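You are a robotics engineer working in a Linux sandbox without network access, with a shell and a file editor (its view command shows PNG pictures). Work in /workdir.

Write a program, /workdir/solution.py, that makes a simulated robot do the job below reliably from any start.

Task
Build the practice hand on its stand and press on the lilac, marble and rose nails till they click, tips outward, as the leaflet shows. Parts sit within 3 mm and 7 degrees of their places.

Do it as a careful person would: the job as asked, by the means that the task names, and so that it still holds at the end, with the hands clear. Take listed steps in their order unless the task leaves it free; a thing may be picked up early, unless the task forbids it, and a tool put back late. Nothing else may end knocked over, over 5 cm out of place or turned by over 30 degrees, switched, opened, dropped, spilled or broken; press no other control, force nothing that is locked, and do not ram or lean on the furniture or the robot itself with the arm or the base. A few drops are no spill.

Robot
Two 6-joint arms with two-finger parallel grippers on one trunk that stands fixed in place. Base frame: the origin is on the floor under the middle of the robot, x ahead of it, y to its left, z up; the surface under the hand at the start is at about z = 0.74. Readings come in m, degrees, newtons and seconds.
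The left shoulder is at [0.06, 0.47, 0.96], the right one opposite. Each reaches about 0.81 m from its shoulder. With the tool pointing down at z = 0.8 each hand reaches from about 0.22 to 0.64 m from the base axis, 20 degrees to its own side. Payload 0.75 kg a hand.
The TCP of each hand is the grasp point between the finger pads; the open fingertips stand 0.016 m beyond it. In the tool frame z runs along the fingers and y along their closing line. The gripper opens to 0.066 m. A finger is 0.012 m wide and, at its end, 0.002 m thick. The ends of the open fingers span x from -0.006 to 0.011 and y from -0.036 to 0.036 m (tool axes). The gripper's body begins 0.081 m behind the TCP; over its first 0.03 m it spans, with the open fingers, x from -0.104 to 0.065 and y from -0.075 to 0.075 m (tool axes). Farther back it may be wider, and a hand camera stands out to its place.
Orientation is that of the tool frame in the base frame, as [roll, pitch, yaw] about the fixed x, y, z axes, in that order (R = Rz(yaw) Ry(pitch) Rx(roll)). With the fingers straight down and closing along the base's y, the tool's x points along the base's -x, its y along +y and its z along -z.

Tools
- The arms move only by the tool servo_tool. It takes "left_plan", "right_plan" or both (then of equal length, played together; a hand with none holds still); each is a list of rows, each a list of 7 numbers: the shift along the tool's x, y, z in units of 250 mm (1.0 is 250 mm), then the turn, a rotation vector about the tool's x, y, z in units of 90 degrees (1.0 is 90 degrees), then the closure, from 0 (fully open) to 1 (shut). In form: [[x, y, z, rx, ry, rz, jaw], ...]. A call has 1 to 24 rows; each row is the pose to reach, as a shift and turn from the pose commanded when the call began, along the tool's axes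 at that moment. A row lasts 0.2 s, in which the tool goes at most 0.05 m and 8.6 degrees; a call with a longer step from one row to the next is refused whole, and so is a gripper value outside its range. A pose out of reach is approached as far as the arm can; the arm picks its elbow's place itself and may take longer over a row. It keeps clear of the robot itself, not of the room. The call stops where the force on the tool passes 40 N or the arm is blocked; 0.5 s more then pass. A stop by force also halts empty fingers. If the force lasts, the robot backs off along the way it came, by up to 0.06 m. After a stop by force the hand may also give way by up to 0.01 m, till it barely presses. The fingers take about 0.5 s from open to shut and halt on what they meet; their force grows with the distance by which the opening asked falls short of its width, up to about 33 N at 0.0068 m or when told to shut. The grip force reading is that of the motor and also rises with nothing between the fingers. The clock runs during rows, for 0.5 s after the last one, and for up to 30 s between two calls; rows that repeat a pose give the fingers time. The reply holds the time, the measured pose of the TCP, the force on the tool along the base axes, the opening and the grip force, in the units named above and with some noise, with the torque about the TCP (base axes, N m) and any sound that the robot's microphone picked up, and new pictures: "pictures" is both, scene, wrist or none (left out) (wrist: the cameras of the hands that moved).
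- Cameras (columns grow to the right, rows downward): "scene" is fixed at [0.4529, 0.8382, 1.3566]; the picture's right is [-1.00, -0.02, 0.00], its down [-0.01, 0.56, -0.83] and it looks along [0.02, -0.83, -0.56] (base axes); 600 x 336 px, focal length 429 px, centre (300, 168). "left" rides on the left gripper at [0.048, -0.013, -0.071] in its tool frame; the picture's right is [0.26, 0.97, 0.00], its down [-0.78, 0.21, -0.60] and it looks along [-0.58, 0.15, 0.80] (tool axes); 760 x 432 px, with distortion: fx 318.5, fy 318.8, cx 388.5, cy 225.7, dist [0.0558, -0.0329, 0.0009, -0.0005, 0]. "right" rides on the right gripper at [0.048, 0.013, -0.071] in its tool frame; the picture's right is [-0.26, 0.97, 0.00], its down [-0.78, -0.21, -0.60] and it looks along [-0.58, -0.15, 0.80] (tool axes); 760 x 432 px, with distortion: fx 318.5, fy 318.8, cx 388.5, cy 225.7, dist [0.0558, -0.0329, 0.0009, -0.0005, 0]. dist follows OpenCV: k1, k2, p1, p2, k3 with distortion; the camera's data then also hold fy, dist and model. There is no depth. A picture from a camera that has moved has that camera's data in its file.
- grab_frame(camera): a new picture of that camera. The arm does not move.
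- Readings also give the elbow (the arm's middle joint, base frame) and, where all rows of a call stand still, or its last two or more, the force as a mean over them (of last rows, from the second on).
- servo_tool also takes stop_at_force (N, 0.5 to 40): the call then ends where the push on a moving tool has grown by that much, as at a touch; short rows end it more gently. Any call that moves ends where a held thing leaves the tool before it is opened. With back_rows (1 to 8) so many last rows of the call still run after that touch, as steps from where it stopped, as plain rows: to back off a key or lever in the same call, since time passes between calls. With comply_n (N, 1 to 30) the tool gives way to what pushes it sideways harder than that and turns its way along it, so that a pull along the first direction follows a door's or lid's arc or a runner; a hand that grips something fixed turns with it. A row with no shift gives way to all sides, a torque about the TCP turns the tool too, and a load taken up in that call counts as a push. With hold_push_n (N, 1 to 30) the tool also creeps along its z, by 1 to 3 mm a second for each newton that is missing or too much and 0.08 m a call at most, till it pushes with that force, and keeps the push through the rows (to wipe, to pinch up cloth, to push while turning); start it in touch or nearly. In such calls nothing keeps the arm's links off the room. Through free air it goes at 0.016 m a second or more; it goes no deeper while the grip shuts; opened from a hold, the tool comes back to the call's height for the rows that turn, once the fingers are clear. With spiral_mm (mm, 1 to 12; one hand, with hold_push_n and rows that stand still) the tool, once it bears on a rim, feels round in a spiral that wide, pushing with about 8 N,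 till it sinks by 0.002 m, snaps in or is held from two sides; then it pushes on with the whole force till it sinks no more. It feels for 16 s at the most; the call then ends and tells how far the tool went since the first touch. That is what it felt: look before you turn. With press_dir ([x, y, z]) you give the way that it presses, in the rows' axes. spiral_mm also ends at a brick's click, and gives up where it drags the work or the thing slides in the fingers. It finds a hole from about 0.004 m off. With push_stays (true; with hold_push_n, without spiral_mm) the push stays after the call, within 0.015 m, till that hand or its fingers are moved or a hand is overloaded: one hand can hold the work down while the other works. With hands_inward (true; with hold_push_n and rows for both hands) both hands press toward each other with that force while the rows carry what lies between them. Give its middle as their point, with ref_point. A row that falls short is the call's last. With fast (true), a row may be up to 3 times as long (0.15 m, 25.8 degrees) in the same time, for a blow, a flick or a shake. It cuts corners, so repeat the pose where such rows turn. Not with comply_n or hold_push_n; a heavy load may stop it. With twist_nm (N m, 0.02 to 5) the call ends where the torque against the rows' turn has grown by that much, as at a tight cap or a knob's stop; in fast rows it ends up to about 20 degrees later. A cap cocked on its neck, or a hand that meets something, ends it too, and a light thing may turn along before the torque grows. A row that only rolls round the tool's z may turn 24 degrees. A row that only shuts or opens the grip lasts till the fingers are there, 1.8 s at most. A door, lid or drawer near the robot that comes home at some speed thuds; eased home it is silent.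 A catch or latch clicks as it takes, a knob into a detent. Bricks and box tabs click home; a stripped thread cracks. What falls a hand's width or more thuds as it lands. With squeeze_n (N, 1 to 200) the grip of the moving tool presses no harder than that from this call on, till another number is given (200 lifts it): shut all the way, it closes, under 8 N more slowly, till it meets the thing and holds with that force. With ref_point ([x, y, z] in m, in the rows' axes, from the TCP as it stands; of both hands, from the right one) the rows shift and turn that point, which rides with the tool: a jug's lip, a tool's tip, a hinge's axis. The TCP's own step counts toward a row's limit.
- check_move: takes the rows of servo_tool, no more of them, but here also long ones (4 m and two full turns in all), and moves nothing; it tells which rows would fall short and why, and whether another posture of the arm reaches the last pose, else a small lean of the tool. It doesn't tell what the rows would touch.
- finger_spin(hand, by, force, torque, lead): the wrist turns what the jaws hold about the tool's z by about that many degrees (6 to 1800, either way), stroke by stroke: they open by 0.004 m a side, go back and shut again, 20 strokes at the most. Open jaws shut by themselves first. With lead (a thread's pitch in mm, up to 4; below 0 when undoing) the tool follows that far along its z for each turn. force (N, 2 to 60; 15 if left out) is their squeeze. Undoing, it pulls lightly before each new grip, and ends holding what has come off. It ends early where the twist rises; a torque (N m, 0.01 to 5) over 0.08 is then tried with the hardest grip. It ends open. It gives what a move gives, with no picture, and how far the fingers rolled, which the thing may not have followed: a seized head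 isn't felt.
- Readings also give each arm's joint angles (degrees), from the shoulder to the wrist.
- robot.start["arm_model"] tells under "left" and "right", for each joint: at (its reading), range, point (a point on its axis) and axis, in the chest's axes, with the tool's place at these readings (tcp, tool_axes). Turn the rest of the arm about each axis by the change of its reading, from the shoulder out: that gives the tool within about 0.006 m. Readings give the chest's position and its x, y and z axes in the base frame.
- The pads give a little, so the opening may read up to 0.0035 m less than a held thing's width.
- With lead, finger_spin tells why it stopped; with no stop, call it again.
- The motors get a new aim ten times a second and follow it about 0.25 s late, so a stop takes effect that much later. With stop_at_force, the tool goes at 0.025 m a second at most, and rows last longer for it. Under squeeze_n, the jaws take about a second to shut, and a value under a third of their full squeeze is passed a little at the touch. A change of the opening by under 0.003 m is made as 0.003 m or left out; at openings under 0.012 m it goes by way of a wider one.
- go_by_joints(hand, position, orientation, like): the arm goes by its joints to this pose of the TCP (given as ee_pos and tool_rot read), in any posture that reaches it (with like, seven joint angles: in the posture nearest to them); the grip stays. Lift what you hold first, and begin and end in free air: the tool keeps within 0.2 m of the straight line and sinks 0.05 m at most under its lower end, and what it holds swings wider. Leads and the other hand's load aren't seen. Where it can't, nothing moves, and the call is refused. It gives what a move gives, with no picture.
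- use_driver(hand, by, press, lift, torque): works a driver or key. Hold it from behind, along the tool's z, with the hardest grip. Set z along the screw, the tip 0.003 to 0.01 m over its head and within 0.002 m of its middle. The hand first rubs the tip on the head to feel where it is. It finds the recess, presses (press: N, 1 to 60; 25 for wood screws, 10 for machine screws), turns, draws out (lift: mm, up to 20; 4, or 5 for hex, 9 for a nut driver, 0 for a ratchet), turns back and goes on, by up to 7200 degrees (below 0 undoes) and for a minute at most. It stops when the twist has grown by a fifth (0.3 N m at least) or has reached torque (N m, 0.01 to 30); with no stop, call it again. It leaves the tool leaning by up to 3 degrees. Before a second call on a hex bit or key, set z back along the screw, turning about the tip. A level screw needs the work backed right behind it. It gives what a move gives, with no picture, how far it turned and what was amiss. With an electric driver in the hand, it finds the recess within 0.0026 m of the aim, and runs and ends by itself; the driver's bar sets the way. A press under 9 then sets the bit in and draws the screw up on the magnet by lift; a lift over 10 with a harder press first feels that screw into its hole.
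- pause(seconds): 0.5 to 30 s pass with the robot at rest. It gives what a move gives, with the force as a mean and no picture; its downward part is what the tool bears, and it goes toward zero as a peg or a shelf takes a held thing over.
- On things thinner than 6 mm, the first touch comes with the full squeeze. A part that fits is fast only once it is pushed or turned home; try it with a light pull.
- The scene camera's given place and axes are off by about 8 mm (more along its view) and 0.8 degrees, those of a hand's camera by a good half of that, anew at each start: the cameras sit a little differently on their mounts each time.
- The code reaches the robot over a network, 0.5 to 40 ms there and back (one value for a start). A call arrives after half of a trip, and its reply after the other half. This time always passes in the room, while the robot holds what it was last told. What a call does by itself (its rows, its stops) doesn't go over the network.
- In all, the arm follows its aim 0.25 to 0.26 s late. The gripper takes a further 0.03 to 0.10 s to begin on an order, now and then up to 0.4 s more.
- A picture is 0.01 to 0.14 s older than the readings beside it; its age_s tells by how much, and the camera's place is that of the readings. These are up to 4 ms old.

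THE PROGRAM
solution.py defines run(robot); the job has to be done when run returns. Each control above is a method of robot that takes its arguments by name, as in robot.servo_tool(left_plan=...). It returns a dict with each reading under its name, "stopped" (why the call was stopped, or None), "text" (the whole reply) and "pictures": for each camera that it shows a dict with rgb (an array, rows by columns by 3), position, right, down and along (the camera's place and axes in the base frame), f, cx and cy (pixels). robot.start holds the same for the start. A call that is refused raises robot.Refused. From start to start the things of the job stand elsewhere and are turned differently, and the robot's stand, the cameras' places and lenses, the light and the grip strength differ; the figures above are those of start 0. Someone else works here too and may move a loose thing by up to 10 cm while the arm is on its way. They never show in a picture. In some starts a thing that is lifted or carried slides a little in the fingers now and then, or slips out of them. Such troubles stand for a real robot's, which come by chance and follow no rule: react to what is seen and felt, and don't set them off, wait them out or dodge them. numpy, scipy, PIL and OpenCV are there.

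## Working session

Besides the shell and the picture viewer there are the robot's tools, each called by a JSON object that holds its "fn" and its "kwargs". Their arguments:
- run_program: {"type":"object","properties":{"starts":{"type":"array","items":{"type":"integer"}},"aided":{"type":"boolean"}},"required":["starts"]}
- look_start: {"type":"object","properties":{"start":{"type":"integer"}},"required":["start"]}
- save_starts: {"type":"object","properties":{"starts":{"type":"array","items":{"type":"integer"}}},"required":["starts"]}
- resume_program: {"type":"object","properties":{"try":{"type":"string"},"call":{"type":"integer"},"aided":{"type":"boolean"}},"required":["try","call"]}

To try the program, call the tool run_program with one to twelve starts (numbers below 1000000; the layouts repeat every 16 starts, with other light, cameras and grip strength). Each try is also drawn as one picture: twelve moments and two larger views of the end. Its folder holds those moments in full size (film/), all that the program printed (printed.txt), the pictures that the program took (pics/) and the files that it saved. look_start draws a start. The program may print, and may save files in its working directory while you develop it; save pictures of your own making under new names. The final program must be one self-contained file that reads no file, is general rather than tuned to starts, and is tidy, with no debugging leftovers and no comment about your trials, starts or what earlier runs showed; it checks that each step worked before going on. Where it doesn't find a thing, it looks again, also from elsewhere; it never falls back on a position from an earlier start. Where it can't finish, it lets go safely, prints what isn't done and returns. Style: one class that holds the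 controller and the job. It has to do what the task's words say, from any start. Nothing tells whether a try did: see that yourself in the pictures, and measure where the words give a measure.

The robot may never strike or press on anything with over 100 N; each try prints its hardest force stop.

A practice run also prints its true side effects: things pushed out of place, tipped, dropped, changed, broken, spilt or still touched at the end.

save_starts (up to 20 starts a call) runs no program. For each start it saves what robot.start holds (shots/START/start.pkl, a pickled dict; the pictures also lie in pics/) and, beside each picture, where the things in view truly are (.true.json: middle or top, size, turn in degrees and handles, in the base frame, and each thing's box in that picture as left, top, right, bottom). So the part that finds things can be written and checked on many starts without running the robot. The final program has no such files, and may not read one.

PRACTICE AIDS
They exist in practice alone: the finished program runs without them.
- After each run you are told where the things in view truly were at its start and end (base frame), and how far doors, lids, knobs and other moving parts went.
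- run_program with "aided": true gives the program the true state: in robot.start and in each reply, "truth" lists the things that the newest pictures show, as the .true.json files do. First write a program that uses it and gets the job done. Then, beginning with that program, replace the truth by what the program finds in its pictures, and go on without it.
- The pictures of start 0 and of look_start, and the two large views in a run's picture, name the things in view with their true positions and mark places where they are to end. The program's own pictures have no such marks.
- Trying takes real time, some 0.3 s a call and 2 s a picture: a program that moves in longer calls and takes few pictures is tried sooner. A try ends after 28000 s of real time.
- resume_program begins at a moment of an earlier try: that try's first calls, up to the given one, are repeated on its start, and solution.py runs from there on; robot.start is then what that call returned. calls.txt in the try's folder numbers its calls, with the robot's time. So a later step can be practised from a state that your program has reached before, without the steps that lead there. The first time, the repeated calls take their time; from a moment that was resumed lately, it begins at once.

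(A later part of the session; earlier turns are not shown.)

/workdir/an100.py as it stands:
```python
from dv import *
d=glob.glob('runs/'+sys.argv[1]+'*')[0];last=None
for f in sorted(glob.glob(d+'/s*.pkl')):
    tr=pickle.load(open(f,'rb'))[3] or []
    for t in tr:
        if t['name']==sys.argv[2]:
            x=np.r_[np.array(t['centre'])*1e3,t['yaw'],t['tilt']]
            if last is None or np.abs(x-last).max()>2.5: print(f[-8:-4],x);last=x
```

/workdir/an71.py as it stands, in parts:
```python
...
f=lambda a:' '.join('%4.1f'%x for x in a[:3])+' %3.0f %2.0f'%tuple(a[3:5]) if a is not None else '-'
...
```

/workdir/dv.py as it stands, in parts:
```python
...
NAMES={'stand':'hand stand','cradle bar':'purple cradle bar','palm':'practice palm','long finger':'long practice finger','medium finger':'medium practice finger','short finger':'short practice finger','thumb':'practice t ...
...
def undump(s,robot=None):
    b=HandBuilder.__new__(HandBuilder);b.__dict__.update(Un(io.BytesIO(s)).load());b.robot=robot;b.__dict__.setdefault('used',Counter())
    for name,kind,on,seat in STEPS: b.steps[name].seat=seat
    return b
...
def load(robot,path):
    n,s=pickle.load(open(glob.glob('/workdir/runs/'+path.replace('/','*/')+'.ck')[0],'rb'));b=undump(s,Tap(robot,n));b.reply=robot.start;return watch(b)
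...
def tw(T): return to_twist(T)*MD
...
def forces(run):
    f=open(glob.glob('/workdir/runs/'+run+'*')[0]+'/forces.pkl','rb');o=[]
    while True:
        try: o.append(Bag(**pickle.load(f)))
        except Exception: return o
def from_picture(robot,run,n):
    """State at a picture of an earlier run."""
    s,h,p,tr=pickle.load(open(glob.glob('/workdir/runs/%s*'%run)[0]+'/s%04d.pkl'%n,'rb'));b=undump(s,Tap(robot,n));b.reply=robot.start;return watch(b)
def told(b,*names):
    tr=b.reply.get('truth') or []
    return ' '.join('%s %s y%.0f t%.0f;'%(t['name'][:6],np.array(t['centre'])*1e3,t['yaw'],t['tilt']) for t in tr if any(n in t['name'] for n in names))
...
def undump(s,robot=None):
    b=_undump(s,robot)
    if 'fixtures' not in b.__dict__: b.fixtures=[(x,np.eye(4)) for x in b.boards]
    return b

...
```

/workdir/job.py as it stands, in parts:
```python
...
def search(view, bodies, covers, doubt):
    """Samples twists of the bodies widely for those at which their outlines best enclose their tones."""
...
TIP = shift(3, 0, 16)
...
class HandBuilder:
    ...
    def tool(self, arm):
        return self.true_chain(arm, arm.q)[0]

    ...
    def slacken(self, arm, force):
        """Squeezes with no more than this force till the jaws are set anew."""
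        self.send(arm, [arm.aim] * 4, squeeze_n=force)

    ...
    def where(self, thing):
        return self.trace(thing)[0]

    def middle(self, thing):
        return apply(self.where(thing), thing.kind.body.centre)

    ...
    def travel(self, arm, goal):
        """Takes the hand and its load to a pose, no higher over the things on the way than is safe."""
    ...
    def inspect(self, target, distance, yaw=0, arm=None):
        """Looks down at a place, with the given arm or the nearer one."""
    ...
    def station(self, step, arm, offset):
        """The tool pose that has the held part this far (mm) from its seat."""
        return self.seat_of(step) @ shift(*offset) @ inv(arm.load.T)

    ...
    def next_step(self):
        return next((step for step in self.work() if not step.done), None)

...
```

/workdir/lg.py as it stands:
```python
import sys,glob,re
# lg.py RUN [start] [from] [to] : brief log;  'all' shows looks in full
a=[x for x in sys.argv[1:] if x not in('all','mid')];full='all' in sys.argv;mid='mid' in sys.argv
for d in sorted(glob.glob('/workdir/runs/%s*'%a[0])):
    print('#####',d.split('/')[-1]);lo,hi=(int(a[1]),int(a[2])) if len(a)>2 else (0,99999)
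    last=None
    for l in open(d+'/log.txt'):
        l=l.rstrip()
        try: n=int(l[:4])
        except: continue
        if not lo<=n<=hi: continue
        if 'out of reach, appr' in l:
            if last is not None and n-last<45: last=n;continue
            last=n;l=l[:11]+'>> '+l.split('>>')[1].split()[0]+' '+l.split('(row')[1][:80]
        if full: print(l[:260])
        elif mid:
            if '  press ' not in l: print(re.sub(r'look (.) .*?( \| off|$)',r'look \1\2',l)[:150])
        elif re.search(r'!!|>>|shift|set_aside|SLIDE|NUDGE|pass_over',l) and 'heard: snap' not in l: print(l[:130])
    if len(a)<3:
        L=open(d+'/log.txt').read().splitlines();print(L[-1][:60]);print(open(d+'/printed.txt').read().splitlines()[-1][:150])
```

View /workdir/v/a.png

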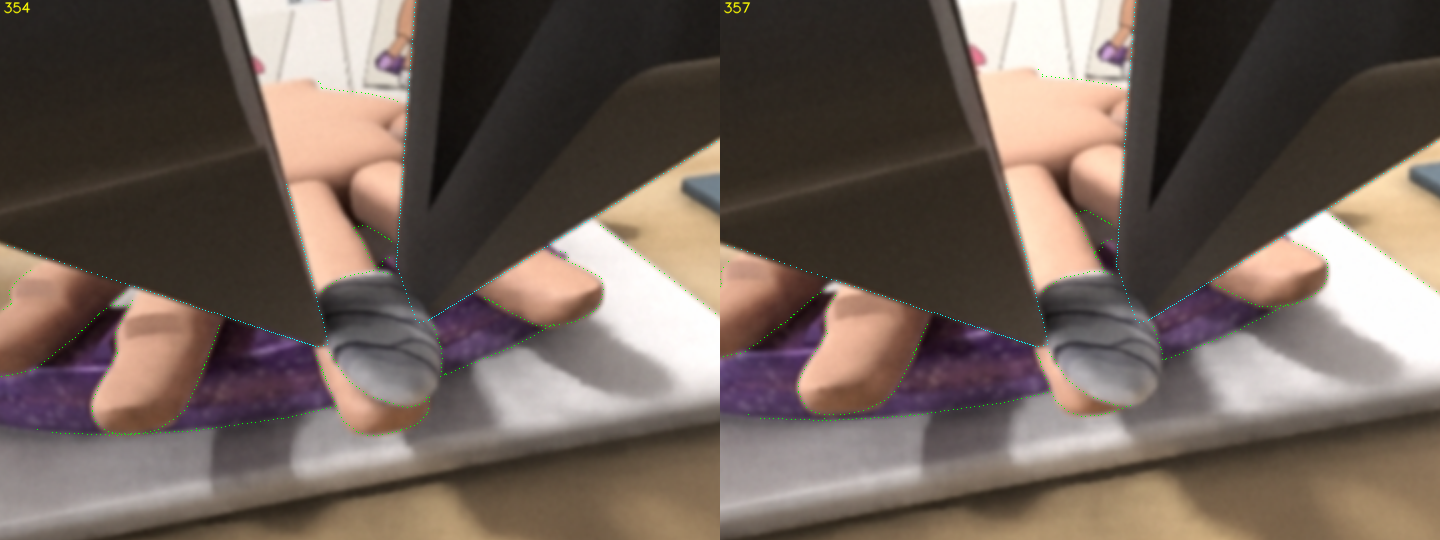

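```bash
cd /workdir && cat an71.py; cat > an104.py <<'E'
from dv import *
# per nail release: widths, lean, finger motion by truth
for run in sorted(glob.glob('/workdir/runs/%s*'%sys.argv[1])):
    name=run.split('/')[-1];F=forces(name);P=sorted(int(f[-8:-4]) for f in glob.glob(run+'/s*.pkl'))
    for i,c in enumerate(F):
        if 'lay_on' in c.who and 'slacken' in c.who:
            n0=max(p for p in P if p<c.n);n1=min(p for p in P if p>c.n)
            s,h,p,t0=pickle.load(open(run+'/s%04d.pkl'%n0,'rb'));t1=pickle.load(open(run+'/s%04d.pkl'%n1,'rb'))[3]
            b=undump(s);st=b.next_step();f=st.on.thing;arm=getattr(b,h)
            def near(tr,w,at):
                c_=[t for t in tr or [] if w in t['name']]
                return min(c_,key=lambda t:norm(np.array(t['centre'])-at),default=None)
            fm=b.middle(f);nm=b.middle(arm.load)
            f0,f1,a0,a1=near(t0,NAMES[f.kind.name],fm),near(t1,NAMES[f.kind.name],fm),near(t0,st.kind.name,nm),near(t1,st.kind.name,nm)
            R=b.where(f)[:3,:3].T
            d=lambda x,y:(R@(np.array(y['centre'])-x['centre'])*1e3).round() if x and y else None
            pads=tw(inv(arm.load.T)@TIP)[:3]
            print(name[4:],st.name[:5],h[0],'lean%3.0f'%np.degrees(np.arcsin((inv(b.where(f))@c.tool)[1,2])),'w %.1f %.1f %.1f'%(F[i-1].w,c.w,F[i+1].w),'pads',pads,'dz %.1f'%((c.tool@TIP-F[i-1].tool@TIP)[2,3]*1e3),'fin',d(f0,f1),'nail',d(a0,a1),a1 and a0 and (a1['yaw']-a0['yaw']))
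E
(python3 an104.py 073 > /tmp/o1 & python3 an104.py 078 > /tmp/o2; wait); cat /tmp/o1 /tmp/o2 | wc -l;  cat /tmp/o1 /tmp/o2 | sed 's/start//; s/  */ /g; s/-0\.\([] ]\)/0\1/g; s/\.\([] ]\)/\1/g' > /tmp/o3; grep -v "fin \[ \?-\?[01] -\?[01] -\?[01]\]" /tmp/o3 | grep -v "fin None"; echo; grep "fin \[ \?-\?[01] -\?[01] -\?[01]\]" /tmp/o3 | awk 'NR%4==0'
```

```text
from dv import *
# every release of a nail: truth just before, truth after
def rel(tr,b,st,nail):
    F=b.where(st.on.thing);fc=apply(F,st.on.kind.body.centre)
    f=min([t for t in tr if 'finger' in t['name'] and 'board' not in t['name'] or 'thumb' in t['name']],key=lambda t:norm(fc-t['centre']))
    c=[t for t in tr if t['name']==nail.kind.name]
    if not c: return None
    n=min(c,key=lambda t:norm(b.seat_of(st)[:3,3]-t['centre']))
    R=spin('z',f['yaw'])[:3,:3];d=R.T@(np.array(n['centre'])-f['centre'])+st.on.kind.body.centre-nail.kind.body.centre-st.seat[:3,3]
    return np.r_[d*1e3,(n['yaw']-f['yaw']+180)%360-180,n['tilt']]
f=lambda a:' '.join('%4.1f'%x for x in a[:3])+' %3.0f %2.0f'%tuple(a[3:5]) if a is not None else '-'
for d in sorted(glob.glob('runs/'+sys.argv[1]+'*')):
    L=open(d+'/log.txt').read().splitlines();step=None
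    for i,l in enumerate(L):
        m=re.search(r'== (\w+ \w+) failures',l)
        if m: step=m.group(1)
        if l.endswith('let_go') and step and 'nail' in step:
            prev=next(x for x in L[i::-1] if ' look ' in x);nxt=next((x for x in L[i:] if ' look ' in x),None)
            b,v=replay(d+'/s%04d.pkl'%int(prev[:4]));st=b.steps[step];nail=v.arm.load
            if nail is None or 'off [' not in prev: continue
            t0=rel(v.truth,b,st,nail);G=inv(b.where(nail))@b.tool(v.arm)@TIP
            b2,v2=replay(d+'/s%04d.pkl'%int(nxt[:4]));t1=rel(v2.truth,b2,b2.steps[step],nail)
            e0=np.array(prev.split('off [')[1][:-1].split(),float)
            e1=np.array(nxt.split('off [')[1][:-1].split(),float) if 'off [' in nxt else np.zeros(6)
            print(d[-2:],l[:4],step[:6].ljust(6),v.arm.name[0],'tip %4.1f %4.1f'%tuple(G[1:3,3]*1e3),'w%.1f'%v.arm.width,'|est',f(e0[[0,1,2,5,3]]),'|true',f(t0),'|after',f(t1),'|est',f(e1[[0,1,2,5,3]]))
103
2051 littl l lean 7 w 12.7 13.7 16.6 pads [0.5 6.3 2.1] dz -0.1 fin [ 1 -8 0] nail [ 1 -7 -3] 1.0
2051 littl l lean 23 w 12.6 13.3 16.3 pads [0 9 0.9] dz 0.3 fin [ 1 3 0] nail [ 2 2 -1] 1.0
96 littl l lean 8 w 12.7 13.7 16.8 pads [0 6.5 1.2] dz 0.0 fin [ 1 -2 0] nail [ 2 0 -4] -2.0
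97 littl l lean 9 w 12.9 13.6 16.8 pads [0.3 8.1 1.7] dz 0.1 fin [0 -7 0] nail [0 -4 -2] -1.0
113 index r lean 26 w 13.0 13.8 16.9 pads [0 8 1] dz 0.7 fin [ 0 -2 0] nail [ 1 -1 -4] 1.0
114 thumb r lean 32 w 12.9 13.9 16.8 pads [-0.2 9.3 1.8] dz 0.8 fin [-1 2 0] nail [-24 -63 -43] 74.0
115 middl r lean 32 w 13.0 13.8 16.6 pads [-0.2 8.9 1.3] dz -0.7 fin [ 2 -5 0] nail [-53 0 -42] -6.0
116 ring l lean 8 w 12.7 13.6 16.7 pads [0 5.8 0.9] dz 0.2 fin [ 1 -2 0] nail [ 2 -3 -2] 1.0

1000 index r lean 23 w 13.0 13.9 16.9 pads [-0.1 7.5 0.4] dz 0.0 fin [0 0 0] nail [-1 0 -2] 0.0
108 ring l lean-15 w 12.8 13.6 16.4 pads [-0.2 6.5 1.3] dz 0.1 fin [0 0 0] nail [0 0 -2] -1.0
111 middl r lean 40 w 12.7 13.6 16.7 pads [-0.1 8.8 2.2] dz -0.3 fin [0 0 0] nail [ 1 -1 -3] 0.0
111 thumb r lean 25 w 13.0 13.9 16.9 pads [-0.2 8.2 1.1] dz -0.5 fin [0 0 0] nail [-1 1 -3] 1.0
2026 littl l lean 7 w 12.6 13.6 16.6 pads [0.4 5.2 2.1] dz -0.2 fin [0 0 0] nail [ 0 0 -5] 0.0
2051 ring l lean 8 w 12.3 13.2 16.2 pads [-0.2 7 0.3] dz 0.0 fin [0 0 0] nail [0 0 -2] -1.0
2058 ring l lean 8 w 12.0 12.9 15.9 pads [0 5.4 2.2] dz 0.2 fin [ 1 -1 0] nail [ 2 -1 -2] 0.0
2058 thumb r lean 23 w 12.9 13.8 16.8 pads [-0.2 7.4 0.9] dz 0.2 fin [0 0 0] nail [-1 1 -5] 1.0
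2072 index r lean 25 w 12.9 13.8 16.8 pads [-0.1 8.9 0.8] dz -0.2 fin [0 0 0] nail [ 0 0 -2] -1.0
96 ring r lean 32 w 13.0 13.7 16.8 pads [-0.1 8.1 1 ] dz -0.4 fin [-1 -1 0] nail [ 0 -1 -2] 0.0
97 ring l lean 8 w 12.6 13.6 16.4 pads [0.1 7 1.3] dz 0.2 fin [ 0 -1 0] nail [ 1 1 -2] 0.0
99 index r lean 24 w 13.0 13.8 17.0 pads [0 8.3 0.3] dz 0.4 fin [0 0 0] nail [0 0 -2] -1.0
112 ring r lean 31 w 12.9 13.7 16.8 pads [-0.1 8 1 ] dz 0.0 fin [1 0 0] nail [ 0 0 -3] 1.0
113 middl r lean 33 w 12.7 13.5 16.6 pads [-0.1 7.5 1.2] dz -1.6 fin [ 1 -1 0] nail [ 1 -1 -2] 0.0
114 middl r lean 41 w 12.9 13.7 16.7 pads [-0.1 9.3 2.4] dz 0.5 fin [0 0 0] nail [-1 0 -4] 0.0
114 thumb r lean 25 w 12.5 13.4 16.5 pads [-0.2 6.5 3.1] dz -0.4 fin [0 0 0] nail [ 1 0 -3] 1.0
116 index r lean 30 w 13.0 13.6 16.7 pads [-0.2 8.2 1 ] dz 0.0 fin [0 0 0] nail [-1 0 -3] 0.0
118 littl l lean 8 w 12.6 13.5 16.5 pads [0.2 6.1 2.4] dz -0.0 fin [0 0 0] nail [-1 1 -5] -3.0
120 ring r lean 31 w 12.7 13.7 16.6 pads [-0.1 8.1 1.6] dz 0.4 fin [0 0 0] nail [ 0 0 -4] 0.0
120 thumb r lean 24 w 13.0 13.9 16.9 pads [0 7.7 0.6] dz 0.5 fin [0 0 0] nail [0 0 -4] 0.0
121 littl l lean 8 w 12.8 13.4 16.6 pads [0.3 4.9 1.5] dz 0.2 fin [ 0 -1 0] nail [0 1 -3] 0.0
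122 index r lean 24 w 12.9 13.9 16.8 pads [0 8.3 0.8] dz 0.7 fin [0 0 0] nail [ 1 0 -4] 0.0
123 ring l lean 9 w 12.7 13.7 16.6 pads [0 7.6 1.2] dz -0.1 fin [ 0 -1 0] nail [-1 1 -3] 0.0
```

```bash
cd /workdir && (python3 an71.py 073 > /tmp/o1 & python3 an71.py 078 > /tmp/o2; wait); cat /tmp/o1 /tmp/o2 > /tmp/o4; grep -E "^(51.*little|97.*little|14.*thumb|15.*middle|96.*little|13.*index|16.*ring)" /tmp/o4; python3 - <<'E'
import re,numpy as np
R=[]
for l in open('/tmp/o4'):
    p=l.split('|')
    try: R.append([float(x) for x in re.findall(r'-?\d+\.?\d*',p[1])+re.findall(r'-?\d+\.?\d*',p[2])])
    except: pass
R=np.array([r for r in R if len(r)==10]);np.set_printoptions(precision=1,suppress=True)
print(len(R));print(np.percentile(R,[2,10,50,90,98],axis=0))
E
sed -n 1,60p xrel.py | head -60; grep -n "def nail_shape" -A12 src/b1_shapes.py;  grep -n "def finger_shape" -A16 src/b1_shapes.py
```

```text
51  735 little l tip  6.3  2.1 w12.7 |est  0.3 -1.5  3.4   0  0 |true  0.7 -3.0  4.9   0  4 |after  0.1 -1.8  1.9  -1  0 |est  0.7 -8.1  1.4   1  0
51  765 little l tip  9.0  0.9 w12.6 |est  0.2 -1.2  4.9   0 -0 |true  0.6  0.2  2.9   1 16 |after -0.2 -0.8  1.9   0  0 |est  0.9  1.3  1.7  -1 -0
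96  813 little l tip  6.5  1.2 w12.7 |est  0.0 -1.1  6.2   0  0 |true  1.1 -2.2  5.9   0  6 |after  0.6 -1.0  1.9  -4  0 |est  0.8 -1.3  1.5  -2  0
97  687 little l tip  8.1  1.7 w12.9 |est -0.1 -1.5  3.6  -0 -0 |true  0.3 -2.7  3.9   0  6 |after  0.5 -0.5  1.9  -1  0 |est -0.1 -5.3  1.3   2 -0
13  593 index  r tip  8.0  1.0 w13.0 |est -0.0 -1.5  6.0   0  0 |true  0.2 -1.7  5.9   0  3 |after -0.2 -0.7  1.9   0  0 |est  0.3 -1.1  1.6   0  0
14  798 thumb  r tip  9.3  1.8 w12.9 |est  0.0 -0.8  4.7  -0  0 |true -0.1 -0.1  4.9   0  1 |after -22.8 -65.5 -38.1  75  0 |est  0.0 -0.8  1.5   0  0
14  846 thumb  r tip  6.5  3.1 w12.5 |est -0.0 -0.5  5.4   0  1 |true -0.3 -0.8  4.9   0  2 |after  1.1 -0.9  1.9   1  0 |est  0.4 -0.3  1.5   2 -0
15  357 middle r tip  8.9  1.3 w13.0 |est  0.5 -1.5  4.1   0 -0 |true  0.5 -1.9  3.9   1  1 |after -55.7  5.7 -38.1  -7 174 |est  0.5 -1.5  1.5   0 -0
15  409 middle r tip  7.0  1.2 w13.0 |est -0.0 -0.8  4.5   0 -0 |true -0.1 -2.1  4.9   1  2 |after  0.2 -0.1  1.9   2  0 |est  0.0 -0.6  1.6   1 -0
16  560 ring n l tip  5.8  0.9 w12.7 |est  0.3 -1.4  5.0   0 -1 |true  0.9 -1.3  3.9   1  3 |after  0.5 -2.3  1.9   0  0 |est -0.0 -1.4  1.5  -1  0
16  625 ring n l tip  8.1  3.1 w12.4 |est -0.2 -1.2  5.0  -0 -0 |true  0.3 -0.5  3.9  -1  3 |after  0.4 -1.5  1.9   0  0 |est  0.0 -1.0  1.6  -1  0
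103
[[-0.4 -1.9  3.6 -1.  -2.  -0.9 -3.   2.9 -1.   0. ]
 [-0.4 -1.6  4.  -1.  -2.  -0.7 -2.6  3.9 -1.   1. ]
 [ 0.  -1.1  5.   0.   0.   0.  -1.3  4.9  0.   2. ]
 [ 0.3 -0.6  5.9 -0.   1.   0.9 -0.2  5.9  1.   4. ]
 [ 0.5 -0.5  6.2  1.   1.   1.2  0.2  6.9  1.   8.9]]
from dv import *
AT={69:599,67:450,65:632,74:420,64:625}
def rel(tr,b,st,nail):
    F=b.where(st.on.thing);fc=apply(F,st.on.kind.body.centre)
    f=min([t for t in tr if 'finger' in t['name'] and 'board' not in t['name'] or 'thumb' in t['name']],key=lambda t:norm(fc-t['centre']))
    c=[t for t in tr if t['name']==nail.kind.name]
    if not c: return '-'
    n=min(c,key=lambda t:norm(b.seat_of(st)[:3,3]-t['centre']))
    R=spin('z',f['yaw'])[:3,:3];d=R.T@(np.array(n['centre'])-f['centre'])+st.on.kind.body.centre-nail.kind.body.centre-st.seat[:3,3]
    return '%.1f %.1f %.1f yaw %d tilt %d'%(*d*1e3,(n['yaw']-f['yaw']+180)%360-180,n['tilt'])
def setup(robot):
    s=int(os.getcwd().split('start')[1]);b=from_picture(robot,'053_start%d'%s,AT[s]);arm=next(a for a in b.arms if a.load);st=b.steps[b.now.name];nail=arm.load
    def show(tag):
        r=b.robot.grab_frame(camera=arm.name);print(tag,'w%.1f'%arm.width,'F%.1f'%b.reply[arm.name+'_finger_force'],rel(r['truth'],b,st,nail))
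    return b,arm,st,nail,show
86:def nail_shape(tone):
87-    """A nail with its tip at -y."""
88-    sections = (13.45, 3.9, 3.8), (12, 6.4, 4.5), (10, 7.25, 4.9), (1, 7.3, 5.3), (-6, 6.2, 4.5), (-10, 4.4, 3.6), (-13.45, 1.05, 1.8)
89-    arch = (1, 0), (0.98, 0.3), (0.85, 0.68), (0.45, 0.97)
90-    return shape(([(side * across * width, y, up * top) for y, width, top in sections for across, up in arch for side in (1, -1)], tone))
91-
92-
93-def jaw_shape(side, tone, margin):
94-    """A jaw with its inner face at y = 0."""
95-    blade = np.array([(8, 0, 16), (-1.9, 0, 16), (8, 1.75, 16), (-1.9, 1.75, 16),
96-                      (19, 5.6, -42), (19.7, 26.8, -42), (-22.6, 5.6, -42), (-22.6, 13, -42)])
97-    blade += margin * np.array([(1, -1, 1), (-1, -1, 1), (1, 1, 1), (-1, 1, 1), (1, -1, 0), (1, 1, 0), (-1, -1, 0), (-1, 1, 0)])
98-    root = [(15.5 + 13 * np.cos(a * DEG), y, 13 * np.sin(a * DEG) - 51.3) for a in range(-40, 101, 20) for y in (4.5, 33)]
76:def finger_shape(length, half_width, half_height):
77-    """A finger along -y from the shoulder of its peg, nail bed up."""
78-    widths = *(half_width + np.array([0.5, 0, 0.5, -0.2])), 7.55
79-    tops = *(half_height + np.array([0.2, -0.4, 0.37])), 7.9, 7.0
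80-    body = [ring(y, width, 0.15 - half_height, top) for y, width, top in zip(np.linspace(0, 19.8 - length, 5), widths, tops)]
81-    bed = [ring(y - length, *section) for y, *section in ((21, 7.2, -7.8, 3.5), (9, 6.9, -7.1, 3.55), (3.5, 5.7, -4.4, 3.7), (0, 1.8, 1.1, 3.4))]
82-    return shape(*[(np.vstack(rings), SKIN) for rings in (body[:2], body[1:4], body[3:], bed)],
83-                 (peg(0, 0, 4.6, 4.6, 0, 17.5, 1.9, 2.9)[:, [0, 2, 1]], PALE))
84-
85-
86-def nail_shape(tone):
87-    """A nail with its tip at -y."""
88-    sections = (13.45, 3.9, 3.8), (12, 6.4, 4.5), (10, 7.25, 4.9), (1, 7.3, 5.3), (-6, 6.2, 4.5), (-10, 4.4, 3.6), (-13.45, 1.05, 1.8)
89-    arch = (1, 0), (0.98, 0.3), (0.85, 0.68), (0.45, 0.97)
90-    return shape(([(side * across * width, y, up * top) for y, width, top in sections for across, up in arch for side in (1, -1)], tone))
91-
92-
```

```bash
cd /workdir && python3 lg.py 078_start116 | cut -c1-140; n=$(grep "slipped out" runs/078_start116/log.txt | tail -1 | cut -c1-4); python3 lg.py 078_start116 $((n-14)) $((n+14)) mid | cut -c1-130; python3 an100.py 078_start116 'lilac nail' | awk -v n=$n '$1>=n-8' | sort -u -k2 | sort -n | head -8
```

```text
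##### 078_start116
  29  169s shift [-30.  50.   0.]
  87  273s shift [0. 0. 0.]
 602 1598s   !! in press_on the ring nail did not click
 796 2006s    >> heard: thud | stopped in row 18 (left hand): the held thing left the tool; the commanded pose is now the measured
 796 2006s   !! in present the lilac nail slipped out
 886 2251s   look r  
Not done: little nail, thumb nail
##### 078_start116
 783 1989s   look l
 793 1997s   width 12.7 [-0.   2.5 -2.6  0.7  0.  -0. ]
 793 1998s present
 795 2002s   look l
 796 2006s    >> heard: thud | stopped in row 18 (left hand): the held thing left the tool; the commanded pose is now the measured
 796 2006s   !! in present the lilac nail slipped out
 796 2006s recover
 797 2007s review
 800 2012s   look l
 800 2012s == little nail failures 1
 802 2018s   look l
 804 2025s   look l
 806 2032s   look l
 808 2037s   look lawk: fatal: cannot open file `$1>=n-8' for reading: No such file or directory
```

```bash
cd /workdir && python3 lg.py 078_start119 | cut -c1-140; python3 lg.py 078_start119 500 1090 mid | grep -v "look .$" | cut -c1-130 | sed -n 1,70p
```

```text
##### 078_start119
  43  214s shift [0. 0. 0.]
  85  306s shift [0. 0. 0.]
  89  320s   !! in grasp the palm is not where it was
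  92  330s shift [0. 0. 0.]
 471 1479s >> right  6: the arm would meet the robot's body; short by 0.006 m and 1.0 degrees)
 487 1490s   !! in grasp the right hand does not get to its place
 610 1809s   !! in fetch the marble nail cannot be made out
 663 1926s    >> stopped in row 6 (left hand): the held thing left the tool; the commanded pose is now the measured one
 663 1926s   !! in present the marble nail slipped out
1089 2875s   look l stan:0.77/0.2 palm:0.49/0.5 
Not done: ring nail, index nail, little nail, thumb nail
##### 078_start119
 503 1516s   width 13.0 [ 0.1 -0.9 -0.5 -0.5 -0.  -0. ]
 503 1516s put_down [290.  -42.  738.3]
 511 1532s let_go
 610 1809s   !! in fetch the marble nail cannot be made out
 610 1809s recover
 610 1809s review
 613 1822s == ring nail failures 2
 640 1892s grasp marble nail left cost 8 lean 7 at [288.8 -36.2 740.6]
 660 1919s   width 12.6 [-0.   0.8 -2.7  0.2  0.   0. ]
 660 1920s present
 663 1926s    >> stopped in row 6 (left hand): the held thing left the tool; the commanded pose is now the measured one
 663 1926s   !! in present the marble nail slipped out
 663 1926s recover
 664 1927s review
 667 1932s == ring nail failures 3
```

```bash
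cd /workdir && cat > an105.py <<'E'
from dv import *
# an105.py RUN name n0 n1 : distinct true poses of things so named, with the pictures that show each
run=glob.glob('/workdir/runs/'+sys.argv[1]+'*')[0];seen={}
for f in sorted(glob.glob(run+'/s*.pkl')):
    n=int(f[-8:-4])
    if int(sys.argv[3])<=n<=int(sys.argv[4]):
        for t in pickle.load(open(f,'rb'))[3] or []:
            if sys.argv[2] in t['name']: seen.setdefault((*np.round(np.array(t['centre'])*1e3).astype(int).tolist(),int(t['yaw']),int(t['tilt'])),[]).append(n)
for k,v in seen.items(): print(k,v[:8],'...' if len(v)>8 else '',v[-1])
E
python3 an105.py 078_start116 lilac 780 900; echo; python3 an105.py 078_start119 marble 400 1100; python3 lg.py 078_start119 430 503 mid | grep -v "look .$" | cut -c1-130 | tail -12
```

```text
(402, 49, 780, -65, 0) [783, 795, 800, 802, 804, 806, 808, 811] ... 886
(364, 11, 742, 179, 0) [783]  783
(362, 12, 756, 179, 1) [795]  795
(162, 32, 48, -141, 0) [800, 802, 804, 806, 808, 811, 813, 815] ... 884

(322, -90, 760, -90, 0) [400, 402]  402
(322, -210, 760, -90, 0) [400, 402, 411, 413, 415, 418, 423, 429] ... 497
(324, -89, 779, -91, 0) [411]  411
(339, 52, 798, -78, 2) [413]  413
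(339, 54, 789, -77, 2) [415]  415
(341, 54, 785, -78, 3) [418]  418
(342, 54, 783, -77, 2) [423]  423
(342, 54, 782, -77, 0) [429, 431, 443]  443
(341, 52, 780, -78, 0) [460, 462, 465, 468, 472, 474, 491, 495] ... 1089
(292, -34, 742, 178, 0) [519, 521, 523, 526, 529, 533, 535, 537] ... 651
(293, -35, 758, 178, 3) [662]  662
(235, -151, 742, 169, 174) [667, 669, 671, 675, 677, 679, 683, 686] ... 1089
 451 1428s    >> heard: snap
 458 1446s == DONE middle nail [ 0.2 -0.7  0.2  0.3  0.  -0.4]
 458 1446s == ring nail failures 0
 468 1470s grasp marble nail right cost 15 lean 40 at [ 315.7 -212.6  758. ]
 471 1479s >> right  6: the arm would meet the robot's body; short by 0.006 m and 1.0 degrees)
 487 1490s   !! in grasp the right hand does not get to its place
 487 1490s recover
 488 1491s review
 491 1498s == ring nail failures 1
 491 1500s grasp marble nail right cost 16 lean 0 at [ 315.8 -212.8  758. ] relay
 503 1516s   width 13.0 [ 0.1 -0.9 -0.5 -0.5 -0.  -0. ]
 503 1516s put_down [290.  -42.  738.3]
```

```bash
cd /workdir && cat > an106.py <<'E'
import glob,re,sys
from collections import Counter
C=Counter()
for d in sorted(glob.glob('/workdir/runs/0[5-9]*')):
    try: L=open(d+'/log.txt').read().splitlines()
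    except: continue
    if int(d.split('/')[-1][:3])<53: continue
    for i,l in enumerate(L):
        m=re.search(r'grasp (\w+) nail (\w+) cost (\d+) lean (\d+) at \[(.*?)\]( relay)?',l)
        if m:
            z=float(m.group(5).split()[2]);kind='post' if 754<z<764 else 'finger' if z>=764 else 'flat'
            w=None;out='?'
            for x in L[i+1:]:
                if ' width ' in x: w=x[11:].strip()
                elif 'slipped' in x: out='slip';break
                elif x.endswith('let_go'): out='ok';break
                elif '!!' in x and w is None: out='nograsp';break
            C[kind,out]+=1
            if out=='slip' or kind=='flat' and w: print(d[-14:].split('/')[-1],l[:4],kind,m.group(2)[0],'lean',m.group(4),m.group(6) or '',out,re.sub(r'(\.\d)\d+',r'\1',w or '')[:34],x[:4] if out=='slip' else '', x[17:30] if out=='slip' else '')
print(sorted(C.items()))
E
python3 an106.py
```

```text
053_start64  540 flat l lean 22  ok width 12.3 [ 0.2  0.8 -1.7  0.4 -0  
053_start65  452 flat l lean 24  ok width 12.5 [-0.2  1.9 -1.4  0.4  0  
053_start65  603 flat l lean 24  ok width 12.2 [ 0.   0.9 -1.6  0.3  0  
053_start65  784 flat r lean 32  ok width 11.7 [-0.   1.2 -1.4  0.2 -0  
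053_start66  461 flat l lean 24  ok width 12.1 [ 0.1  2.  -1.5  0.4 -0  
053_start66  604 flat l lean 23  ok width 12.3 [ 0.1  0.6 -1.4  0.3  0  
053_start67  420 flat l lean 20  ok width 11.9 [ 0.   3.  -1.6  0.6  0  
053_start68  472 flat l lean 24  ok width 12.5 [-0.3  1.2 -3.4  0.3 -0  
053_start68  618 flat l lean 23  ok width 12.7 [-0.1  0.2 -3.4  0.  -0  
053_start69  574 flat l lean 21  ok width 12.2 [ 0.   1.9 -1.6  0.4 -0  
053_start70  576 flat l lean 24  ok width 12.3 [-0.1  2.1 -2.   0.3  0  
053_start73  522 flat l lean 24  ok width 12.0 [-0.1  1.6 -1.7  0.4  0  
053_start73  596 post r lean 24  slip width 12.7 [-0.1  0.4  0.3  0.2  0  612 n present the
053_start73  624 flat r lean 25  relay slip width 12.7 [-0.2 -1.9 -1.1 -0.6  0  640 n put_down th
053_start73  654 flat r lean 31  relay ok width 12.7 [-0.2 -1.5 -1.5 -0.5 -0  
053_start73  727 flat r lean 10  relay ok width 12.7 [-0.1 -2.1  0.5 -0.6  0  
053_start73  760 flat r lean 14  ok width 12.6 [-0.1  1.5 -0.6  0.6  0  
053_start74  389 flat l lean 22  ok width 11.9 [ 0.   3.2 -0.9  0.6 -0  
053_start74  632 flat l lean 22  ok width 11.9 [ 0.1  1.8 -0.5  0.7  0  
053_start75  420 flat l lean 23  ok width 12.3 [-0.1  1.4 -1.4  0.3  0  
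053_start75  564 flat l lean 23  ok width 11.9 [ 0.1  3.1 -1.1  0.7  0  
053_start77  414 flat l lean 24  ok width 12.3 [ 0.1  1.6 -1.7  0.4  0  
053_start77  562 flat l lean 23  ok width 12.3 [ 0.1  1.4 -1.7  0.4 -0  
059_start74  101 flat r lean 36  relay ? width 12.9 [ 0.1 -2.6  2.5  0.7 -0  
060_start74  196 flat r lean 16  relay ok width 12.6 [-0.1  0.8 -1.1  0.6  0  
060_start74  267 flat r lean 0  relay ok width 12.6 [-0.1  0.1 -2.   0.  -0  
060_start74  305 flat r lean 0  relay ok width 13.2 [ 0.2  0.5 -1.4  0.3 -0  
060_start74  341 flat r lean 41  relay slip width 12.2 [ 0.   1.3 -1.2  0.4  0  360 n put_down th
062_start77  431 flat r lean 1  relay ok width 13.0 [-0.  -0.1 -1.6 -0.1 -0  
062_start77  463 flat l lean 7  ok width 12.3 [-0.   1.8 -2.3  0.3 -0  
062_start77  623 flat r lean 43  relay ok width 11.9 [-0.   1.6  1.2 -0.4 -0  
062_start77  662 flat l lean 7  ok width 13.0 [ 0.2 -0.1 -1.3 -0.  -0  
062_start77  768 flat l lean 8  ok width 13.0 [ 0.2 -0.  -1.3  0.3 -0  
063_start77  367 flat r lean 16  relay ok width 12.8 [-0.1 -1.1 -1.9 -0.2  0  
063_start77  399 flat r lean 16  relay ok width 12.8 [-0.1 -0.8 -2.4 -0.2  0  
063_start77  430 flat r lean 16  relay ok width 13.0 [-0.1 -0.2 -2.1 -0.3  0  
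063_start77  516 flat r lean 43  relay ok width 12.0 [ 0.1  1.5  0.2 -0.5  0  
063_start77  552 flat r lean 16  relay ok width 12.8 [-0.  -0.9 -3.1 -0.4 -0  
063_start77  583 flat r lean 16  relay ok width 12.8 [-0.1 -0.3 -3.5 -0.1  0  
063_start77  613 flat r lean 16  relay ok width 12.8 [-0.1 -0.7 -2.9 -0.4 -0  
063_start77  647 flat r lean 16  relay ok width 12.7 [-0.1 -2.4 -3.1 -0.6  0  
063_start77  675 flat r lean 16  relay ok width 12.7 [-0.1 -0.6 -3.4 -0.4  0  
063_start77  705 flat r lean 16  relay ok width 12.8 [-0.  -1.6 -2.8 -0.4  0  
064_start77  408 flat r lean 44  relay slip width 12.6 [-0.   1.6  2.6 -0.8 -0  432 n press the m
064_start77  451 flat r lean 1  relay ok width 12.7 [ 0.  -1.   2.8  0.1  0  
064_start77  489 flat r lean 44  relay ok width 12.8 [ 0.1  1.6  1.2 -0.7  0  
064_start77  533 flat r lean 16  relay ok width 12.8 [ 0.1 -1.9 -1.4 -0.3 -0  
064_start77  569 flat r lean 44  relay ok width 12.6 [ 0.   2.1  2.9 -0.4  0  
064_start77  644 flat r lean 45  relay ok width 12.7 [-0.1  2.   1.8 -0.8 -0  
064_start77  684 flat r lean 16  relay ok width 13.0 [ 0.2 -1.1 -1.7 -0.1 -0  
064_start77  721 flat r lean 44  relay slip width 12.7 [-0.2  1.6  0.1 -0.7  0  744 n press the l
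064_start77  762 flat r lean 44  relay ok width 12.8 [-0.1  1.2  1.1 -0.4 -0  
064_start77  806 flat r lean 15  relay ok width 13.0 [ 0.1 -0.1 -1.9 -0.2 -0  
064_start77  911 flat r lean 2  relay ok width 13.0 [-0.   0.2  2.4  0.1 -0  
064_start77  946 flat r lean 1  relay ok width 13.0 [-0.   0.3  1.2  0.1 -0  
064_start77  983 flat r lean 1  relay ok width 12.8 [-0.1  2.   0.8 -0.6 -0  
064_start77 1022 flat r lean 1  relay ok width 13.0 [-0.1  0.8  0.6 -0.2  0  
064_start77 1059 flat r lean 1  relay ok width 13.1 [-0.2  0.3  0.6 -0.1 -0  
064_start77 1094 flat r lean 2  relay ok width 12.7 [-0.   0.3  1.7 -0.  -0  
064_start77 1132 flat r lean 1  relay ok width 12.8 [-0.2  2.1  0.4 -0.5 -0  
064_start77 1170 flat r lean 2  relay ok width 13.0 [ 0.   1.8  1.4 -0.3 -0  
064_start77 1210 flat r lean 1  relay ok width 13.0 [-0.1  0.1  0.5 -0.1 -0  
065_start77  426 flat r lean 45  relay ok width 12.8 [ 0.1  2.7  0.6 -0.9 -0  
065_start77  469 flat l lean 1  ok width 13.0 [ 0.  -0.9 -1.3 -0.2  0  
065_start77  631 flat r lean 44  relay ok width 12.8 [ 0.1  3.1  0.7 -0.9  0  
065_start77  677 flat l lean 1  relay ok width 12.7 [-0.1  2.1  1.7 -0.4 -0  
065_start77  723 flat l lean 44  relay ok width 13.0 [ 0.1  2.6  0.  -0.9 -0  
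065_start77  764 flat l lean 8  ok width 12.7 [-0.1 -0.1 -1.3 -0.   0  
065_start77  859 flat r lean 44  relay ok width 12.7 [ 0.   2.3  0.7 -0.7  0  
065_start77  901 flat r lean 8  ok width 12.6 [ 0.   1.5 -1.9  0.  -0  
066_start80  601 flat l lean 8  ok width 12.6 [-0.1  1.5 -1.6  0.3  0  
066_start81  504 flat l lean 7  ok width 12.3 [ 0.   1.  -2.2  0.2 -0  
066_start81  687 flat l lean 8  ok width 12.3 [-0.   3.1 -1.8  0.7 -0  
066_start82  499 flat l lean 8  ok width 12.6 [ 0.1  1.1 -1.7  0.2 -0  
066_start82  677 flat l lean 8  ok width 12.6 [ 0.   2.6 -1.9  0.7 -0  
066_start83  418 flat l lean 7  ok width 12.6 [ 0.1  2.5 -2.3  0.6 -0  
066_start83  589 flat l lean 8  ok width 11.7 [ 0.1  0.1 -3.9  0.2 -0  
066_start85  635 flat l lean 8  ok width 12.6 [-0.1  1.2 -2.5  0.3  0  
066_start86  541 flat l lean 8  ok width 12.5 [ 0.1  0.6 -2.6  0.3 -0  
066_start87  460 flat l lean 6  ok width 12.2 [-0.   1.9 -2.6  0.5  0  
066_start87  630 flat l lean 8  ok width 12.5 [-0.   0.7 -1.7  0.1 -0  
066_start88  484 flat l lean 1  ok width 12.8 [ 0.   2.8 -1.   0.8 -0  
066_start88  692 flat l lean 16  ok width 12.1 [-0.   1.9 -1.2  0.4 -0  
066_start89  541 flat l lean 8  ok width 12.7 [ 0.   0.3 -1.9  0.2 -0  
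067_start105  736 flat l lean 16  ok width 12.8 [-0.   0.2 -2.1  0.2  0  
067_start106  481 flat l lean 7  ok width 12.8 [ 0.1  0.2 -2.5  0.2 -0  
067_start106  708 flat l lean 8  ok width 12.8 [ 0.2  1.  -2.5  0.1 -0  
067_start107  442 flat l lean 7  ok width 12.6 [-0.   1.  -2.5  0.3 -0  
067_start107  617 flat l lean 8  ok width 12.6 [-0.  -0.  -3.5  0.2  0  
067_start109  510 flat l lean 7  ok width 12.8 [ 0.1 -0.6 -2.3  0.1 -0  
067_start109  677 flat l lean 8  ok width 12.8 [ 0.1  0.9 -2.1  0.2 -0  
067_start110  616 flat l lean 8  ok width 12.9 [ 0.1 -0.9 -2.2  0.3  0  
067_start84  541 flat l lean 8  ok width 12.6 [-0.   1.8 -2.2  0.2  0  
067_start84  708 flat l lean 8  ok width 12.9 [ 0.   0.8 -1.7  0.3  0  
067_start86  580 flat l lean 24  ok width 12.5 [ 0.1 -0.  -4.4  0.2 -0  
067_start88  698 flat l lean 8  slip width 12.5 [-0.   1.5 -1.8  0.1  0  723 n present the
067_start88  753 flat l lean 8  ok width 12.8 [ 0.2 -0.4 -1.8  0.1 -0  
067_start95  533 flat l lean 7  ok width 12.2 [ 0.  -0.5 -3.5  0.1  0  
067_start95  702 flat l lean 8  ok width 12.6 [ 0.   1.3 -2.5  0.4 -0  
073_start1000  706 flat l lean 8  ok width 12.2 [ 0.1  0.8 -3.4  0.3 -0  
073_start108  559 flat l lean 8  ok width 12.8 [ 0.   0.3 -1.6  0.1 -0  
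073_start108  667 flat l lean 16  ok width 12.8 [ 0.  -1.6 -1.5 -0.1 -0  
073_start108  786 flat l lean 0  ok width 12.8 [ 0.  -0.6 -1.1  0.  -0  
073_start108  899 flat l lean 16  ok width 12.8 [ 0.1 -2.4 -1.7 -0.5 -0  
073_start108 1011 flat l lean 8  ok width 12.3 [-0.   1.3 -1.6  0.4  0  
073_start111  453 flat l lean 7  ok width 12.7 [ 0.   0.6 -2.4  0.3 -0  
073_start111  617 flat l lean 8  ok width 12.6 [-0.   0.4 -2.7  0.1  0  
073_start2026  439 flat l lean 7  ok width 12.6 [ 0.   1.  -3.   0.3 -0  
073_start2026  608 flat l lean 8  ok width 12.6 [-0.   0.8 -2.9  0.3  0  
073_start2051  481 flat l lean 7  ok width 12.3 [-0.   0.4 -3.5  0.1 -0  
073_start2051  707 flat l lean 8  ok width 12.7 [ 0.1 -0.9 -3.4 -0.3 -0  
073_start2058  475 flat l lean 7  ok width 12.6 [ 0.   1.6 -2.5  0.3  0  
073_start2058  665 flat l lean 18  relay ok width 12.9 [ 0.   1.3  2.5 -0.2 -0  
073_start2058  712 flat l lean 44  relay slip width 12.6 [ 0.1  1.6  0.8 -0.6 -0  733 n put_down th
073_start2058  788 flat l lean 8  ok width 12.6 [ 0.   1.3 -2.3  0.2  0  
073_start2059  452 flat l lean 7  slip width 12.6 [-0.   1.4 -2.5  0.4 -0  478 n align the m
073_start2072  603 flat l lean 8  ok width 12.8 [ 0.   3.3 -1.7  0.9  0  
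073_start96  566 flat r lean 26  relay ok width 20.9 [ 2.  -0.8  3.3 -0.4  1  
073_start96  606 flat r lean 7  relay ok width 12.5 [ 0.7 -0.3  2.8  0.2  0  
073_start96  735 flat r lean 44  relay ok width 13.0 [-0.2  1.2  1.1 -0.7  0  
073_start96  781 flat l lean 8  ok width 12.7 [ 0.1  0.2 -2.9 -0.1 -0  
073_start97  499 flat l lean 6  ok width 12.6 [-0.  -0.5 -2.2 -0.1  0  
073_start97  662 flat l lean 8  ok width 12.9 [ 0.1 -1.5 -2.6 -0.5 -0  
073_start99  738 flat l lean 8  ok width 12.7 [-0.1 -0.1 -2.8 -0.1  0  
073_start99  909 flat l lean 8  ok width 12.7 [-0.  -0.3 -3.1 -0.2  0  
078_start112  593 flat l lean 8  ok width 12.5 [ 0.   1.2 -3.   0.3 -0  
078_start113  501 flat l lean 7  ok width 12.7 [-0.   0.5 -2.5  0.2 -0  
078_start113  667 flat l lean 8  ok width 12.2 [-0.  -1.  -4.2 -0.   0  
078_start114  543 flat l lean 8  ok width 12.3 [ 0.  -0.4 -3.3  0.   0  
078_start114  701 flat l lean 8  ok width 12.5 [-0.1  0.4 -3.2  0.2 -0  
078_start114  824 flat r lean 24  ok width 12.6 [-0.1  0.8 -3.6  0.2  0  
078_start115  446 flat l lean 2  relay ok width 13.0 [0.1 0.3 3.  0.  0.1 0.  
078_start116  526 flat l lean 8  ok width 12.7 [ 0.1  0.6 -2.4  0.1 -0  
078_start116  772 flat l lean 8  slip width 12.7 [-0.   2.5 -2.6  0.7  0  796 n present the
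078_start118  571 flat l lean 8  ok width 12.6 [ 0.1  0.4 -3.   0.2 -0  
078_start119  640 flat l lean 7  slip width 12.6 [-0.   0.8 -2.7  0.2  0  663 n present the
078_start120  675 flat l lean 8  ok width 12.7 [ 0.  -1.2 -4.1 -0.  -0  
078_start121  650 flat l lean 8  ok width 12.8 [-0.   1.  -2.8  0.4  0  
078_start122  444 flat l lean 7  ok width 12.6 [-0.   0.3 -3.5  0.2 -0  
078_start122  612 flat l lean 8  ok width 12.8 [-0.1 -1.9 -3.1 -0.5  0  
078_start123  447 flat l lean 8  ok width 12.7 [ 0.1 -1.1 -2.7 -0.5 -0  
078_start123  621 flat l lean 8  ok width 12.5 [-0.   0.3 -3.2  0.5  0  
[(('finger', 'nograsp'), 4), (('finger', 'ok'), 18), (('flat', '?'), 2), (('flat', 'nograsp'), 36), (('flat', 'ok'), 131), (('flat', 'slip'), 9), (('post', '?'), 6), (('post', 'nograsp'), 20), (('post', 'ok'), 266), (('post', 'slip'), 1)]
```

```bash
cd /workdir && cat > solution.py <<'E'
import sys,os; sys.path.insert(0,'/workdir')
from dv import *
def run(robot):
    b=from_picture(robot,'078_start119',662);arm=b.left;st=b.steps['ring nail']
    def show(tag):
        r=b.robot.grab_frame(camera='left');b.reply=dict(b.reply,truth=r['truth']);print(tag,'t %.1f w%.1f'%(r['t'],arm.width),'F%.1f'%b.reply['left_finger_force'],told(b,'marble'),'tip',(b.tool(arm)@TIP)[:3,3]*1e3)
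    b.slacken(arm,6);show('slack')
    try:
        for k in range(4):
            b.travel(arm,b.station(st,arm,(0,-3,22+40*(k%2))));show('moved')
    except Setback as e: print(e)
    b.inspect((0.3,-0.05,0.74),0.28,0,arm);show('end')
E
```

```text
(no output)
```

{"fn": "resume_program", "kwargs": {"try": "078_start119", "call": 662}}

```text
start 119: the program crashed; ended at 1624 s after 2 calls; force stops 0; side effects: hand nail middle is still touched; picture: runs/079_start119/film.png
truly, at the start (base frame, m): hand stand middle [0.456, 0.076, 0.759], turned -84.0 degrees; purple cradle bar middle [0.347, 0.28, 0.756], turned -87.0 degrees; practice palm middle [0.491, 0.284, 0.758], turned -37.0 degrees; long practice finger middle [0.364, -0.12, 0.754], turned 173.0 degrees; practice thumb middle [0.499, -0.067, 0.754], turned 107.0 degrees; medium practice finger middle [0.437, -0.17, 0.754], turned -90.0 degrees; short practice finger middle [0.445, -0.21, 0.754], turned -90.0 degrees; medium practice finger middle [0.434, -0.31, 0.75], turned -162.0 degrees; marble nail middle [0.322, -0.09, 0.76], turned -90.0 degrees; lilac nail middle [0.322, -0.13, 0.76], turned -90.0 degrees; rose nail middle [0.322, -0.17, 0.76], turned -90.0 degrees; marble nail middle [0.322, -0.21, 0.76], turned -90.0 degrees; lilac nail middle [0.322, -0.25, 0.76], turned -90.0 degrees; finger board middle [0.395, -0.17, 0.749], turned -90.0 degrees; palm board middle [0.425, 0.283, 0.743], turned -87.0 degrees; leaflet middle [0.748, 0.167, 0.873], turned -80.0 degrees
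truly, at the end (base frame, m): hand stand middle [0.456, 0.076, 0.759], turned -84.0 degrees; practice palm middle [0.483, 0.083, 0.776], turned -85.0 degrees; lilac nail middle [0.322, -0.13, 0.76], turned -90.0 degrees; rose nail middle [0.322, -0.17, 0.76], turned -90.0 degrees; marble nail middle [0.293, -0.035, 0.758], turned 178.0 degrees; lilac nail middle [0.322, -0.25, 0.76], turned -90.0 degrees; finger board middle [0.395, -0.17, 0.749], turned -90.0 degrees; palm board middle [0.425, 0.283, 0.743], turned -87.0 degrees
Traceback (most recent call last):
  File "solution.py", line 7, in run
    b.slacken(arm,6);show('slack')
                     ~~~~^^^^^^^^^
  File "solution.py", line 6, in show
    r=b.robot.grab_frame(camera='left');b.reply=dict(b.reply,truth=r['truth']);print(tag,'t %.1f w%.1f'%(r['t'],arm.width),'F%.1f'%b.reply['left_finger_force'],told(b,'marble'),'tip',(b.tool(arm)@TIP)[:3,3]*1e3)
                                                                   ~^^^^^^^^^
KeyError: 'truth'
```

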